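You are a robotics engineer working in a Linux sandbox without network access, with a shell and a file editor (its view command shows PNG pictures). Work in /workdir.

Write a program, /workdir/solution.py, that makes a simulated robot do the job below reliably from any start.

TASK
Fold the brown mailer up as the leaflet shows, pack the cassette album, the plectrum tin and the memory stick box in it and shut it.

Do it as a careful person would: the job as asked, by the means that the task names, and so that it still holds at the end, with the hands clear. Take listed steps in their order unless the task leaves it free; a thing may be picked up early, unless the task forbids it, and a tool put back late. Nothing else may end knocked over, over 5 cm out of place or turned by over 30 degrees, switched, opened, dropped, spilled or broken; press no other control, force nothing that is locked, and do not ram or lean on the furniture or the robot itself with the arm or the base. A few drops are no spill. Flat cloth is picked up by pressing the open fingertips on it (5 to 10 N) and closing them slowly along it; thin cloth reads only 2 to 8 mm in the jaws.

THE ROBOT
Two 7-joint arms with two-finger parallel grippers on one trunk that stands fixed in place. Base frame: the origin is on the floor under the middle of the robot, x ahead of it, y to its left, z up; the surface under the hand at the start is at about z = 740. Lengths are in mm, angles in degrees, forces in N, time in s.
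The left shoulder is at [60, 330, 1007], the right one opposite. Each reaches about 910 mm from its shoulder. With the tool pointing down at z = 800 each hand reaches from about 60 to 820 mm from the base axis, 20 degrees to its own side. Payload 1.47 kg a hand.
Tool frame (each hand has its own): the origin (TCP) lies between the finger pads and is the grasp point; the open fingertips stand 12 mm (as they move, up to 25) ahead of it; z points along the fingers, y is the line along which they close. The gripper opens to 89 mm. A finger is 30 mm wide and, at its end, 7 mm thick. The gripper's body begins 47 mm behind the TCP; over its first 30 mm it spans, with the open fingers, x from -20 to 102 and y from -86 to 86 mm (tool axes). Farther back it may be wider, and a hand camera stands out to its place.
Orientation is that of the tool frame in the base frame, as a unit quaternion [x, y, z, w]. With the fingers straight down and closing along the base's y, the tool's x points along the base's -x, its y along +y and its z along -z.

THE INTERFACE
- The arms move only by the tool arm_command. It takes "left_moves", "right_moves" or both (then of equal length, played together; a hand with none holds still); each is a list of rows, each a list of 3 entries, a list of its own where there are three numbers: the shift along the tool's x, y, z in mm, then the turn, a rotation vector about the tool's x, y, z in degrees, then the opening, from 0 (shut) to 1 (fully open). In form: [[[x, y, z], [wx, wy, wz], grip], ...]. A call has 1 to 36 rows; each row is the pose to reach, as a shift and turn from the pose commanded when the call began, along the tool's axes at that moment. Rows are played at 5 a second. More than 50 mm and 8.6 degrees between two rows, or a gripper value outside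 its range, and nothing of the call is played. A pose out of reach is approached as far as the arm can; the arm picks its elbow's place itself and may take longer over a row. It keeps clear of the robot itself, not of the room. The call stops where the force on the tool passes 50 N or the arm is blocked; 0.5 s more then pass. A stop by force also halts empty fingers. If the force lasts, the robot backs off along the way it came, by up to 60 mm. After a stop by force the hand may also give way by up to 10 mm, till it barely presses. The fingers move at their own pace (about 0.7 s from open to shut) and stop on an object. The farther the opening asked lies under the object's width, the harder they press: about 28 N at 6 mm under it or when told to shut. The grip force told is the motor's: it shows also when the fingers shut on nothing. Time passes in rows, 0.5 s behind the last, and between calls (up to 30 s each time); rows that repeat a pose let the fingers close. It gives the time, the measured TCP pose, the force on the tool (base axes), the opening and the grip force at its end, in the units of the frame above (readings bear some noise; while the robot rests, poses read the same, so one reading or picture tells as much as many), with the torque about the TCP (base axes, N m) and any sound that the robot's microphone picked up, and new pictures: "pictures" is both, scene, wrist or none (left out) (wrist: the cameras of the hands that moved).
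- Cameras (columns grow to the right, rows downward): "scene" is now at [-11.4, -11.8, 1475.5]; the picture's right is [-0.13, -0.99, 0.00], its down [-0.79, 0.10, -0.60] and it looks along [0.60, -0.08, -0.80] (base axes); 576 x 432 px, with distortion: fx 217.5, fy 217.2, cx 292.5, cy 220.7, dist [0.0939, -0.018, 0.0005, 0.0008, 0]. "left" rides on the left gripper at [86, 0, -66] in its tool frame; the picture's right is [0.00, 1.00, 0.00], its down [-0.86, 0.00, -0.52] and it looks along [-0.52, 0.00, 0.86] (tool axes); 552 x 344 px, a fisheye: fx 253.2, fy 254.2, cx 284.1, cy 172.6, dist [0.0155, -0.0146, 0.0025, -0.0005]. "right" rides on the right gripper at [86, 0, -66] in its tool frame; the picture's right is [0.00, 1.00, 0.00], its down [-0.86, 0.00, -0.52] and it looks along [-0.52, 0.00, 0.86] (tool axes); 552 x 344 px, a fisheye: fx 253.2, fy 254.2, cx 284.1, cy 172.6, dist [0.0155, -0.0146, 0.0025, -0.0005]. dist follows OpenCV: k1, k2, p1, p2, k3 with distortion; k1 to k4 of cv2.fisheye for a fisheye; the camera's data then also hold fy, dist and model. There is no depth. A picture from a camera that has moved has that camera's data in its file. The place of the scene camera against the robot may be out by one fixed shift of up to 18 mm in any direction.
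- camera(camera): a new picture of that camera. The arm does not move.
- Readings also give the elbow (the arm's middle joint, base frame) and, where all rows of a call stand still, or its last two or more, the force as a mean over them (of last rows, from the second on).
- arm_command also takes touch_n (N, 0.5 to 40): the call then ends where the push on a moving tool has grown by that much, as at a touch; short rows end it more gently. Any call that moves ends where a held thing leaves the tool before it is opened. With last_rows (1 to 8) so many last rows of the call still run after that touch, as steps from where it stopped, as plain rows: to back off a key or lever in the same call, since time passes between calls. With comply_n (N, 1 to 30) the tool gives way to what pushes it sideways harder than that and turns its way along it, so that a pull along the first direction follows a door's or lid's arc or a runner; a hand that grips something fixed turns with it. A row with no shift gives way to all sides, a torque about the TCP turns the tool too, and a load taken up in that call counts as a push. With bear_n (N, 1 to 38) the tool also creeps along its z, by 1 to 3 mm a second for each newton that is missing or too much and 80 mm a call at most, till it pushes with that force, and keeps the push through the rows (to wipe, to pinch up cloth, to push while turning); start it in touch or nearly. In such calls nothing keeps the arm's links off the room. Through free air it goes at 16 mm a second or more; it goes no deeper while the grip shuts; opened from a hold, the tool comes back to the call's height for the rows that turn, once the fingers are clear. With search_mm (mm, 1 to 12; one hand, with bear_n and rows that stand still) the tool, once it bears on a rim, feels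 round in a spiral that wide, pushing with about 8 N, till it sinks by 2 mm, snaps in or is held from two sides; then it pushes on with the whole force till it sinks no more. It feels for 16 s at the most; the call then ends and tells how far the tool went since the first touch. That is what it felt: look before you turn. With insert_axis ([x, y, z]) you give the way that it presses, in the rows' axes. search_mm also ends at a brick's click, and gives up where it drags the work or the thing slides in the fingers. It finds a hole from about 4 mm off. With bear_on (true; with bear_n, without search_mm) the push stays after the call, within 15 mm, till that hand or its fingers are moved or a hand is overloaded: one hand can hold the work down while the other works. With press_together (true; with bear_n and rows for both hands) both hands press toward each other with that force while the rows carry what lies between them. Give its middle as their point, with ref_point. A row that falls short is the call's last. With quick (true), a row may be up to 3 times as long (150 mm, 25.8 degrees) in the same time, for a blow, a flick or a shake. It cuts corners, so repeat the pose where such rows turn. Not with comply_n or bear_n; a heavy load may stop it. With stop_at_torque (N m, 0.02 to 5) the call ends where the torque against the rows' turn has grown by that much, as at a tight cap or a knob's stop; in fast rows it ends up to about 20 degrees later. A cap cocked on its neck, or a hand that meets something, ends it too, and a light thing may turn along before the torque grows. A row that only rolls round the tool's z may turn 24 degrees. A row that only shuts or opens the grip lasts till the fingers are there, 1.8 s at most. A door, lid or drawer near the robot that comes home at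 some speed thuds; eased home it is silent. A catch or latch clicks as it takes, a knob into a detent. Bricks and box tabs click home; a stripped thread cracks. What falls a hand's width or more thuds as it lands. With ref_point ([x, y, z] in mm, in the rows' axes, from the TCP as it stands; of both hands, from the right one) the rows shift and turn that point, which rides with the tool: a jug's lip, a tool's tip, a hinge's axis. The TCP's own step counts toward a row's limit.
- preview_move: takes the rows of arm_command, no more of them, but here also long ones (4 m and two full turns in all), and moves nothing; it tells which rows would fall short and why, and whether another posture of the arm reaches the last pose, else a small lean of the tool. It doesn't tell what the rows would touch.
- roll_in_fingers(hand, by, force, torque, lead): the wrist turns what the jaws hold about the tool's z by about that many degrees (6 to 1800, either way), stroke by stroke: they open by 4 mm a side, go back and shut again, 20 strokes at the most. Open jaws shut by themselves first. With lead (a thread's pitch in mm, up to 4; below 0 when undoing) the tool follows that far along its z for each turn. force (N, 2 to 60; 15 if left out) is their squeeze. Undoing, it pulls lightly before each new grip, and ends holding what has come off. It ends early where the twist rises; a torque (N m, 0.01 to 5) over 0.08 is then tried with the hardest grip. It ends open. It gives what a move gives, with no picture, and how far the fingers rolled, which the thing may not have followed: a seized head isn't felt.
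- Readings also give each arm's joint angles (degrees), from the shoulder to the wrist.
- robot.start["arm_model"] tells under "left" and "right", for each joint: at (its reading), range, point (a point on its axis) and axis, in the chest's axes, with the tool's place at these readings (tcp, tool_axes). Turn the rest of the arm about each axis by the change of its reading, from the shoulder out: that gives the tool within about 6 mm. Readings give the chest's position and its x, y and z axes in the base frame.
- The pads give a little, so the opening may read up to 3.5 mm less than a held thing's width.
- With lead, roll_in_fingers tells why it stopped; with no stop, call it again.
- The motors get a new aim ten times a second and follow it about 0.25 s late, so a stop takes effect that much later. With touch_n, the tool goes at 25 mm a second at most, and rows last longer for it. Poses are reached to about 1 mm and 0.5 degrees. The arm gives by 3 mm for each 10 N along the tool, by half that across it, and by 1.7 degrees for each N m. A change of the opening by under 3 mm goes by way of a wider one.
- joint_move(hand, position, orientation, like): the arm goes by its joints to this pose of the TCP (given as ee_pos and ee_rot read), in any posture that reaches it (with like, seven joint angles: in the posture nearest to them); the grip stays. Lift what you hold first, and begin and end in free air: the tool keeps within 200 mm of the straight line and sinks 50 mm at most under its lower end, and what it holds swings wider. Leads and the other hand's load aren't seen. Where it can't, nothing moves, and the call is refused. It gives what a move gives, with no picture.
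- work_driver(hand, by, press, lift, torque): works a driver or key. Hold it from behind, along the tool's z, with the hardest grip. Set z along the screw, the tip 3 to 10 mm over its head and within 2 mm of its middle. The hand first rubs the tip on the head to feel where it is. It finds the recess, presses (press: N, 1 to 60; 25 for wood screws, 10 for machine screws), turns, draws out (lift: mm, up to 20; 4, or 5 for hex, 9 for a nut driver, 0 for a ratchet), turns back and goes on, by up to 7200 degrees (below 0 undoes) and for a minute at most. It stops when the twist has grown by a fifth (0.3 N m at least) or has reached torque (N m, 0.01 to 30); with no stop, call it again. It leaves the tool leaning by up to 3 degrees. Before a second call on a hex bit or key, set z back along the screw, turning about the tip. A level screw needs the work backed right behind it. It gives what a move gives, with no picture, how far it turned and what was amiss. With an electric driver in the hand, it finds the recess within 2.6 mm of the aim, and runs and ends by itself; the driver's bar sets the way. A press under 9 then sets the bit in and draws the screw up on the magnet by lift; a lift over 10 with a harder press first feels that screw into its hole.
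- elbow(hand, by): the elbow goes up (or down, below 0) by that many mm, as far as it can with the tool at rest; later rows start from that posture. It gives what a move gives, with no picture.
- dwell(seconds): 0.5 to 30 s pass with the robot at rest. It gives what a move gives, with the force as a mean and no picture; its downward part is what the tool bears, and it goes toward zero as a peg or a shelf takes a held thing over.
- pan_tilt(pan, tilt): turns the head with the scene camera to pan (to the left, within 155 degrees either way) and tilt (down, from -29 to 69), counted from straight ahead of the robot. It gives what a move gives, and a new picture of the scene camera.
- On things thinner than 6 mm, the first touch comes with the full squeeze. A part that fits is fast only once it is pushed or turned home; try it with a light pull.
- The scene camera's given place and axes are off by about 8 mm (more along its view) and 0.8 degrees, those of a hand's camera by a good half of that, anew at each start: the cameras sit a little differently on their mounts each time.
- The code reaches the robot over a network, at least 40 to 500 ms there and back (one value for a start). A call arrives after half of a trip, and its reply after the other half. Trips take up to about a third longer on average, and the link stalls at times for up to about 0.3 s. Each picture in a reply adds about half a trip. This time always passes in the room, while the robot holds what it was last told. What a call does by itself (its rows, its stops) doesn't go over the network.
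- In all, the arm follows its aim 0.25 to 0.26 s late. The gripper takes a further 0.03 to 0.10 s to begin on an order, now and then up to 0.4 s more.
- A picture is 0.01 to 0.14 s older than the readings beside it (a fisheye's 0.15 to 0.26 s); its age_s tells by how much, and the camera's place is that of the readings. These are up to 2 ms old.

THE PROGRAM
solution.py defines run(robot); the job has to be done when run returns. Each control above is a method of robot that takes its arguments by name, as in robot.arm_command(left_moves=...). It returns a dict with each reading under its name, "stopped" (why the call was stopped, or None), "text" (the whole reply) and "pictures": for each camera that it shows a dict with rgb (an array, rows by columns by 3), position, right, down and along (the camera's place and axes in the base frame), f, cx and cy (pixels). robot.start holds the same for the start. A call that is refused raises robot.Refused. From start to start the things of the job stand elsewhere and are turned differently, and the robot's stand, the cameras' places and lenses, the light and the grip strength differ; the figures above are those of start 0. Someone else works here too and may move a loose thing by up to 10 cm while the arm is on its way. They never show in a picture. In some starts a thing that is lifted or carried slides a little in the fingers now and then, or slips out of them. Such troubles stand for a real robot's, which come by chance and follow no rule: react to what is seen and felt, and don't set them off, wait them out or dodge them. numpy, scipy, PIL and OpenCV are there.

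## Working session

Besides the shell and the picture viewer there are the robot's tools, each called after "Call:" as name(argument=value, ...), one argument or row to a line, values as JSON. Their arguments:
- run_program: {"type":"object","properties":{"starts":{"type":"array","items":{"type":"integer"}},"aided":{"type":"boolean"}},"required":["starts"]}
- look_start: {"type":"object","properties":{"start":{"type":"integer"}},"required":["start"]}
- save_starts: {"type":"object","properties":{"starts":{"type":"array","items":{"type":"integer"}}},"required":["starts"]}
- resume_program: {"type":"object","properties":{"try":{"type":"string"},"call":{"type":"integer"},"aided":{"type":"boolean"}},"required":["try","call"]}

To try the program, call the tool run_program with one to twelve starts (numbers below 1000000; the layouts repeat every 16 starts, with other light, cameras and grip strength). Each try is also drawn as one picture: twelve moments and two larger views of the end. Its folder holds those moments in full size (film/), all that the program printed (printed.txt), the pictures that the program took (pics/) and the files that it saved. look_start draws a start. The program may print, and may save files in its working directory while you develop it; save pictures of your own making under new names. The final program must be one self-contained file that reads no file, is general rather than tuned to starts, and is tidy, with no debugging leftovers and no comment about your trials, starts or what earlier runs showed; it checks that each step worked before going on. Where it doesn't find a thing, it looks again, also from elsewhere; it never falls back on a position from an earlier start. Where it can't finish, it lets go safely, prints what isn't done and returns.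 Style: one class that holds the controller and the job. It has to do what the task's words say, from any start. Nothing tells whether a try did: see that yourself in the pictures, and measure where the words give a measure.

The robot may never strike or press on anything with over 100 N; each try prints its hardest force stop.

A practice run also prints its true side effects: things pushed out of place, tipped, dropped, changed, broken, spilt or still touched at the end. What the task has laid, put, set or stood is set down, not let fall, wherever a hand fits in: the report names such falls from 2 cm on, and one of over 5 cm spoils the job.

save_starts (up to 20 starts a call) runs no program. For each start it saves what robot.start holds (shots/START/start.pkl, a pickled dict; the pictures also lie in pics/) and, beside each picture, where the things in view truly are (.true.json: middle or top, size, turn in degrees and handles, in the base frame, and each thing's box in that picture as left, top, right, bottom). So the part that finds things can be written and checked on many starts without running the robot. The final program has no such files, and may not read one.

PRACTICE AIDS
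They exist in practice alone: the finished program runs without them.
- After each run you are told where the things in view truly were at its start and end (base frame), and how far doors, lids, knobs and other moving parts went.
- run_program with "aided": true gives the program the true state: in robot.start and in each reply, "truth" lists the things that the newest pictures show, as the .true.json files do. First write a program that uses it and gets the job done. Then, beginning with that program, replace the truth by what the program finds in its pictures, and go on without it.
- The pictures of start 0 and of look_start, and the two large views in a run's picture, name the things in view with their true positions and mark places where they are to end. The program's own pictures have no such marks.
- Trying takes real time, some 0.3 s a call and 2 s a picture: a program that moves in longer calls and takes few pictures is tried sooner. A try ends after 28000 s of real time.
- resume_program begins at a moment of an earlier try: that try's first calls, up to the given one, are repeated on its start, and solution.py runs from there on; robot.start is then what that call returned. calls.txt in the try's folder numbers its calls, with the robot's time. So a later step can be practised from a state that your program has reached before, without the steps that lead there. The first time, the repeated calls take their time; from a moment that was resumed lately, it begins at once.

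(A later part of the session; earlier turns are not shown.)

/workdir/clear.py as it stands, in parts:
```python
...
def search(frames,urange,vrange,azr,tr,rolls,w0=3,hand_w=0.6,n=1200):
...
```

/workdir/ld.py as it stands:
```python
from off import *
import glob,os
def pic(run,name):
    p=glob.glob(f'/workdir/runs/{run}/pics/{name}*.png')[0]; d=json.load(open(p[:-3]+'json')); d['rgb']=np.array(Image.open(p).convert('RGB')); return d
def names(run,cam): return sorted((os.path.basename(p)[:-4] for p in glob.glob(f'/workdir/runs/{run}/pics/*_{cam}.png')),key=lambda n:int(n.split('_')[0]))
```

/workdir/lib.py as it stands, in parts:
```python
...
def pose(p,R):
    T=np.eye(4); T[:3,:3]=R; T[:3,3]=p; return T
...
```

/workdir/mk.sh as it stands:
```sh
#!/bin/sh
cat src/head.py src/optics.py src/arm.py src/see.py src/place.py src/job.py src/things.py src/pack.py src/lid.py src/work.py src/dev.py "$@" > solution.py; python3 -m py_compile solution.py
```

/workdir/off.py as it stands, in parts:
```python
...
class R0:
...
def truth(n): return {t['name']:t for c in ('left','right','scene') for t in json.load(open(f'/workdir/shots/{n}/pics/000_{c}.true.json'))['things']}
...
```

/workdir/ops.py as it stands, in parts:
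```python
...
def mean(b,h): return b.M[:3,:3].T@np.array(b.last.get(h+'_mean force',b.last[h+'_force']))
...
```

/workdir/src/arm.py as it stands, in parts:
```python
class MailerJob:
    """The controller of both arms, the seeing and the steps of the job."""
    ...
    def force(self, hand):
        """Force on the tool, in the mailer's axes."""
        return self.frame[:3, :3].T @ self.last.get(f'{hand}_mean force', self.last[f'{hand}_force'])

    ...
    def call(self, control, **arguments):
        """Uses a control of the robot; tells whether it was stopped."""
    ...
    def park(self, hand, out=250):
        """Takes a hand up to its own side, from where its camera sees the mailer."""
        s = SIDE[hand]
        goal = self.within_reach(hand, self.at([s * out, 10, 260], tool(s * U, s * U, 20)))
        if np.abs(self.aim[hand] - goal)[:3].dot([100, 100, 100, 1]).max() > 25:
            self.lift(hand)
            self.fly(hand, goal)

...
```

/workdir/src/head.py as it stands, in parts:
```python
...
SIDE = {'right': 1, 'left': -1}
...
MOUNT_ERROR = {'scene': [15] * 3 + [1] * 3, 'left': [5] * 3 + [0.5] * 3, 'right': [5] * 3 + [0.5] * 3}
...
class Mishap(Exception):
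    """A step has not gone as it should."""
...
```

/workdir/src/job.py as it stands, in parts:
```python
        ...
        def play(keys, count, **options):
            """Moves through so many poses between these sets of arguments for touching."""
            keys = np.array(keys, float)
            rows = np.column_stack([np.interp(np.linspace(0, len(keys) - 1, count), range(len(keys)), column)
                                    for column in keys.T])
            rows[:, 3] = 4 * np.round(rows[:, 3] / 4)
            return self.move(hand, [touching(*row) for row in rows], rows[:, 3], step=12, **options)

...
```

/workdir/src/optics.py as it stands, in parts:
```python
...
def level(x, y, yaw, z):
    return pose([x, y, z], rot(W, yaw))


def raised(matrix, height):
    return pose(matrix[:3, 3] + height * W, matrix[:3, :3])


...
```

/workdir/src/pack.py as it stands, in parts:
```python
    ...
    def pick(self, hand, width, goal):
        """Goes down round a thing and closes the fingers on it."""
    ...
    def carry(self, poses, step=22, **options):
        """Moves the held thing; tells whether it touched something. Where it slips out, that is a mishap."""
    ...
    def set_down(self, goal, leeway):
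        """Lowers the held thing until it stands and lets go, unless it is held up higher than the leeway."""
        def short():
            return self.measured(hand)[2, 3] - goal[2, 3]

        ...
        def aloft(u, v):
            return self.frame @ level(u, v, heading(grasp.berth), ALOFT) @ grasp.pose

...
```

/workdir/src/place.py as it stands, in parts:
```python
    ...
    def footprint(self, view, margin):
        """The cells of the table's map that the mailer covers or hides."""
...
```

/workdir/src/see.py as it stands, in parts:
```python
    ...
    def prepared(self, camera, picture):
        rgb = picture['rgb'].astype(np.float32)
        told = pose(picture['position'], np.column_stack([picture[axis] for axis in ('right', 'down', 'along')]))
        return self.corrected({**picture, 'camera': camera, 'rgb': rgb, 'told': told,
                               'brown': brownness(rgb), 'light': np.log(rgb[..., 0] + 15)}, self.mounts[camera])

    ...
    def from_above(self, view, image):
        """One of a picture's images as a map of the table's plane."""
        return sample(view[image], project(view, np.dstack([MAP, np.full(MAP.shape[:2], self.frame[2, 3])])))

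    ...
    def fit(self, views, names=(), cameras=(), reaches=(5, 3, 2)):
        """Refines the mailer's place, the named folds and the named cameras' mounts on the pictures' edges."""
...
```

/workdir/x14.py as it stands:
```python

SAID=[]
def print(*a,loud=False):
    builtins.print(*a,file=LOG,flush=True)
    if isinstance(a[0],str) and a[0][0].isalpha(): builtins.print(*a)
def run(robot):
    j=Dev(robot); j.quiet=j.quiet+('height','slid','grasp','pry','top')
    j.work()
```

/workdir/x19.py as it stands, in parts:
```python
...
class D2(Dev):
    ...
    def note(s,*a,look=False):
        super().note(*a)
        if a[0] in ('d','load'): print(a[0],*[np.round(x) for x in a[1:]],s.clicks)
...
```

View /workdir/v/a.png

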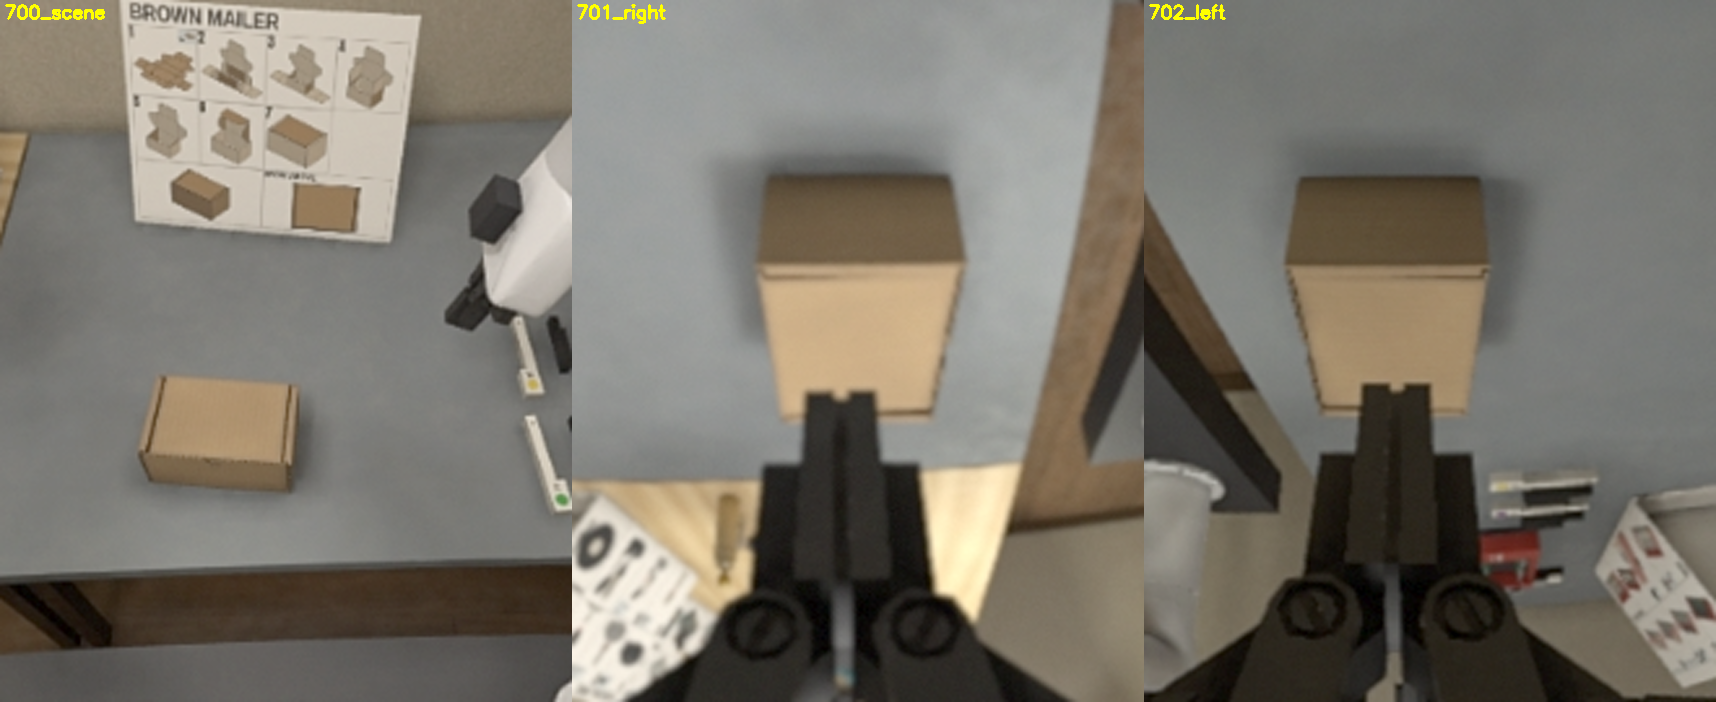

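```bash
cd /workdir; cat > ed.py <<'EOF'
def sub(p,a,b):
    p=p if '.' in p else f'/workdir/src/{p}.py'
    t=open(p).read(); assert t.count(a)==1,(p,a,t.count(a)); open(p,'w').write(t.replace(a,b))
EOF
python3 - <<'EOF'
from ed import sub
sub('job',"""        halfway = 45, 54, 24, 0, 24
        play([(0, 10, 44, 0, 20), (0, 26, 44, 0, 20), (9, 43, 30, 0, 20), (25, 54, 24, 0, 24), halfway], 16)
        play([halfway, (72, 54, 30, 0, 16), (91, 58, 46, 32, 5),""","""        halfway = 36, 70, 22, 0, 24
        play([(0, 10, 44, 0, 20), (0, 26, 44, 0, 20), (6, 46, 30, 0, 20), (17, 68, 22, 0, 24), halfway], 16)
        play([halfway, (66, 60, 26, 0, 16), (91, 58, 44, 32, 5),""")
sub('head',"""DARK = 3.9 ""","""BROWN = np.array([149, 118, 83])         # the card's colour in plain light
DARK = 3.9 """)
sub('head',"import binary_dilation, binary_opening","import binary_dilation, binary_erosion, binary_opening")
sub('head',"""# A way in which a thing rests: its size, its printed top face, its place in the
# box (u, v, turn, w), and the leans of the hand that may take it.
Stance = namedtuple('Stance', 'colour size face berth leans')
""","""# A way in which a thing rests: its size, its printed top face, its place in the
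# box (u, v, turn, w), the leans of the hand that may take it, and how far behind
# that place it comes down until it is past the tin's top.
Stance = namedtuple('Stance', 'colour size face berth leans behind', defaults=[0])
""")
sub('head',"(0, -11, 90, 3)","(0, -12, 90, 3)")
sub('head',"(0, -4, 0, 19)","(0, -5, 0, 19)")
sub('head',"(0, 35, 0, 3), (4, 16, 28))","(0, 28.5, 0, 3), (4, 16, 28), 5)")
sub('arm',"""        self.folds = defaultdict""","""        self.gains = {camera: np.ones(3) for camera in MOUNT_ERROR}
        self.folds = defaultdict""")
sub('see',"""        \"\"\"A new picture, with the camera's place corrected as far as it is known.\"\"\"""","""        \"\"\"A new picture, with its colours and the camera's place corrected as far as they are known.\"\"\"""")
sub('see',"""        rgb = picture['rgb'].astype(np.float32)
""","""        rgb = np.float32(picture['rgb'] * self.gains[camera])
""")
sub('see',"""{**picture, 'camera': camera, 'rgb': rgb,""","""{**picture, 'camera': camera, 'picture': picture, 'rgb': rgb,""")
sub('place','''    def calibrate(self):
''','''    def balanced(self, view):
        """Learns a camera's colour cast from the flat blank, and gives the picture without it."""
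        card = binary_erosion(self.footprint(view, 0), iterations=5) & (self.from_above(view, 'light') > DARK + 0.6)
        if card.sum() > 500:
            gains = self.gains[view['camera']] * BROWN / np.median(self.from_above(view, 'rgb')[card], axis=0)
            self.gains[view['camera']] = np.clip(gains / np.cbrt(gains.prod()), 0.85, 1.18)
        return self.prepared(view['camera'], view['picture'])

    def calibrate(self):
''')
sub('place',"views.append(self.view(hand))","views.append(self.balanced(self.view(hand)))")
sub('place','''        """Takes both hands out of the way and finds the blank in a picture of the whole table."""
        for hand in SIDE:
            self.park(hand, 400)
        view = self.view('scene')
        if self.search(view, turns) < 0.4:
            raise Mishap('the mailer is not to be seen')
        self.fit([view])
        return view
''','''        """Takes both hands out of the way and finds the blank on the table, turning the head if need be."""
        for hand in SIDE:
            self.park(hand, 400)
        for pan in (None, 0, 25, -25):
            if pan is not None:
                self.call(self.robot.pan_tilt, pan=pan, tilt=52)
                turns = range(-180, 180, 4)
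            view = self.view('scene')
            self.search(view, turns)
            view = self.balanced(view)
            if self.search(view, (-4, 0, 4)) > 0.4:
                self.fit([view])
                return view
        raise Mishap('the mailer is not to be seen')
''')
sub('pack',"min(stance.size[2] - 3, 20)","min(stance.size[2] - 3, 15)")
sub('pack','''    def set_down(self, goal, leeway):
        """Lowers the held thing until it stands and lets go, unless it is held up higher than the leeway."""
''','''    def set_down(self, goal, leeway):
        """Lowers the held thing until it stands and lets go, unless it is held up higher than the leeway.

        It goes straight down at first, and over to the goal only on the last stretch.
        """
''')
sub('pack','''        if not self.carry([raised(goal, 14)], 5, touch_n=4):
            self.carry([raised(goal, -22)], 1.5, touch_n=3)
''','''        self.carry([raised(self.aim[hand], 14 - short())], 5, touch_n=4)
        self.note('low', short(), self.force(hand))
        if short() < 22:
            self.carry([raised(goal, short() - 1)], 1.5, touch_n=8)
            self.carry([raised(goal, -22)], 1.5, touch_n=3)
''')
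sub('pack',"aloft(85 * side, -10), aloft(*grasp.berth[:2, 3])])","aloft(85 * side, -10), entry])")
sub('pack',"self.carry([aloft(*grasp.berth[:2, 3]), aloft(185 * side, -10)])","self.carry([pose([*self.aim[grasp.hand][:2, 3], entry[2, 3]], entry[:3, :3]), aloft(185 * side, -10)])")
sub('pack',"""        self.pick(grasp.hand, stance.size[1], source)
""","""        entry = aloft(stance.berth[0], stance.berth[1] + stance.behind)
        self.pick(grasp.hand, stance.size[1], source)
""")
sub('pack',"4 * seen.sum() > 0.18 * np.prod(stance.face)","4 * seen.sum() > SHOWING")
sub('head',"""BROWN =""","""SHOWING = 750.0                          # the least area of a thing's colour that shows in the box, in mm2
BROWN =""")
sub('dev',"seated=set(s.seated)))","seated=set(s.seated),gains=dict(s.gains)))")
sub('dev',"s.seated=r.get('seated',set())","s.seated=r.get('seated',set()); s.gains=r.get('gains',s.gains)")
EOF
cat > o21.py <<'EOF'
from ld import *
MailerJob.note=lambda *a,**k:None
for n in range(16):
    j=MailerJob(R0(n)); m=truth(n)['brown mailer']
    out=[]
    for k in (-0.1,0,0.1):
        j.frame=level(380,0,-90,740); j.gains['scene']=np.ones(3)
        p=dict(j.last['pictures']['scene']); p['rgb']=np.clip(p['rgb']*np.exp([k,0,-k]),0,255)
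        v=j.prepared('scene',p); a=j.search(v,range(-180,180,4)); v=j.balanced(v); b=j.search(v,(-4,0,4))
        out.append('%.2f>%.2f e%.0f'%(a,b,np.linalg.norm(j.frame[:2,3]-m['centre'][:2])))
    print(n,*out,100*j.gains['scene'])
EOF
python3 o21.py 2>&1 | tail -16; ./mk.sh x14.py
```

```text
0 0.36>0.38 e502 0.70>0.73 e19 0.64>0.73 e19 [ 91.6  98.8 110.6]
1 0.41>0.81 e12 0.84>0.81 e12 0.69>0.81 e12 [ 89.9  99.2 112.1]
2 0.47>0.83 e15 0.88>0.83 e15 0.59>0.83 e15 [ 88.9 100.  112.4]
3 0.51>0.69 e22 0.81>0.69 e22 0.49>0.69 e22 [ 85.4  99.8 117.4]
4 0.45>0.63 e12 0.72>0.63 e12 0.43>0.63 e12 [ 85.4 101.2 115.7]
5 0.27>0.41 e511 0.55>0.59 e31 0.61>0.59 e31 [ 91.8  98.8 110.2]
6 0.39>0.41 e663 0.64>0.81 e22 0.81>0.81 e22 [ 94.3 100.9 105.1]
7 0.40>0.47 e508 0.61>0.76 e13 0.85>0.76 e13 [ 93.5 101.5 105.4]
8 0.44>0.80 e18 0.86>0.80 e18 0.63>0.80 e18 [ 89.4  98.3 113.7]
9 0.37>0.48 e634 0.63>0.74 e4 0.71>0.74 e4 [ 92.8 101.8 105.9]
10 0.49>0.79 e5 0.86>0.79 e5 0.53>0.79 e5 [ 88.5  99.1 114.1]
11 0.46>0.81 e3 0.88>0.81 e3 0.65>0.81 e3 [ 89.3  98.5 113.6]
12 0.20>0.40 e444 0.57>0.70 e6 0.76>0.70 e6 [ 93.3 101.5 105.6]
13 0.32>0.80 e10 0.76>0.80 e10 0.80>0.80 e10 [ 91.6  99.4 109.8]
14 0.35>0.42 e655 0.74>0.76 e6 0.70>0.76 e6 [ 91.2  99.6 110.1]
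15 0.34>0.84 e20 0.79>0.84 e20 0.76>0.84 e20 [ 92.2  98.2 110.5]
```

```bash
cd /workdir; cat > o22.py <<'EOF'
from ld import *
MailerJob.note=lambda *a,**k:None
D=[]
P=[(n,None) for n in range(16)]+[(int(r.split('start')[1])%16,r) for r in sorted(os.listdir('runs')) if r.startswith('093')]
for n,r in P:
    j=MailerJob(R0(n)); m=truth(n)['brown mailer']; j.frame=level(*m['centre'][:2],m['yaw'],740)
    p=j.last['pictures']['scene'] if r is None else pic(r,names(r,'scene')[1])
    v=j.balanced(j.prepared('scene',p)); rgb=cv2.blur(v['rgb'],(5,5)).reshape(-1,3)
    w=np.log(rgb[:,0]+1)-np.log(rgb[:,2]+1)
    top=rgb[rgb[:,2]>np.percentile(rgb[:,2],80)]
    D.append(100*np.r_[np.log(j.gains['scene'][0]/j.gains['scene'][2]),np.percentile(w,[15,25,40]),np.median(top,0)/np.median(top,0)[1]])
D=np.array(D); print(D.mean(0),D.std(0),D.min(0),D.max(0)); print(D[16:])
EOF
python3 o22.py 2>&1 | tail -16
```

```text
[  0.3   9.6  11.9  16.  107.4 100.   90.1] [7.  1.6 1.2 2.6 2.1 0.  3.1] [-11.    6.4  10.1  12.4 105.1 100.   80.8] [ 17.1  12.7  14.4  20.4 114.6 100.   94.6]
[[  3.8  11.4  13.   17.8 108.4 100.   86.4]
 [ 17.1  10.1  12.5  19.4 108.2 100.   88.2]
 [  5.6  10.5  12.8  19.8 109.  100.   90.7]
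 [-10.4   9.1  11.6  17.  107.1 100.   87.8]
 [ -6.8  10.6  12.9  18.7 108.8 100.   86. ]
 [  7.   11.7  13.5  16.7 110.8 100.   87.8]
 [ -7.2  12.3  14.4  19.6 109.2 100.   86.6]
 [ -4.5   9.6  11.9  18.7 107.5 100.   88.7]]
```

```bash
cd /workdir; python3 - <<'EOF'
from ed import sub
sub('see',"""        brown = np.nan_to_num(np.clip(self.from_above(view, 'brown') * 2 - 0.5, 0, 1))
""","""        grey = np.percentile(view['brown'], 25)
        brown = np.nan_to_num(np.clip((self.from_above(view, 'brown') - grey) * 2 - 0.25, 0, 1))
""")
EOF
python3 o21.py 2>&1 | tail -16 | cut -c1-48; ./mk.sh x14.py
```

```text
0 0.71>0.71 e19 0.71>0.72 e19 0.72>0.72 e19 [ 91
1 0.82>0.82 e12 0.82>0.82 e12 0.82>0.83 e12 [ 89
2 0.79>0.79 e15 0.79>0.79 e15 0.80>0.82 e15 [ 88
3 0.72>0.72 e22 0.70>0.72 e22 0.69>0.72 e22 [ 85
4 0.65>0.64 e12 0.64>0.64 e12 0.64>0.65 e12 [ 85
5 0.61>0.62 e31 0.61>0.62 e31 0.61>0.62 e31 [ 91
6 0.72>0.70 e22 0.74>0.74 e22 0.75>0.75 e22 [ 94
7 0.78>0.76 e13 0.77>0.76 e13 0.76>0.76 e13 [ 93
8 0.79>0.80 e18 0.78>0.80 e18 0.78>0.80 e18 [ 89
9 0.69>0.67 e4 0.70>0.69 e4 0.71>0.70 e4 [ 92.8 
10 0.78>0.77 e5 0.77>0.77 e5 0.76>0.78 e5 [ 88.5
11 0.81>0.80 e3 0.80>0.80 e3 0.79>0.81 e3 [ 89.3
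12 0.68>0.68 e6 0.69>0.68 e6 0.70>0.69 e6 [ 93.3
13 0.80>0.80 e10 0.80>0.80 e10 0.79>0.80 e10 [ 9
14 0.77>0.75 e6 0.75>0.75 e6 0.75>0.75 e6 [ 91.2
15 0.82>0.81 e20 0.81>0.82 e20 0.81>0.82 e20 [ 9
```

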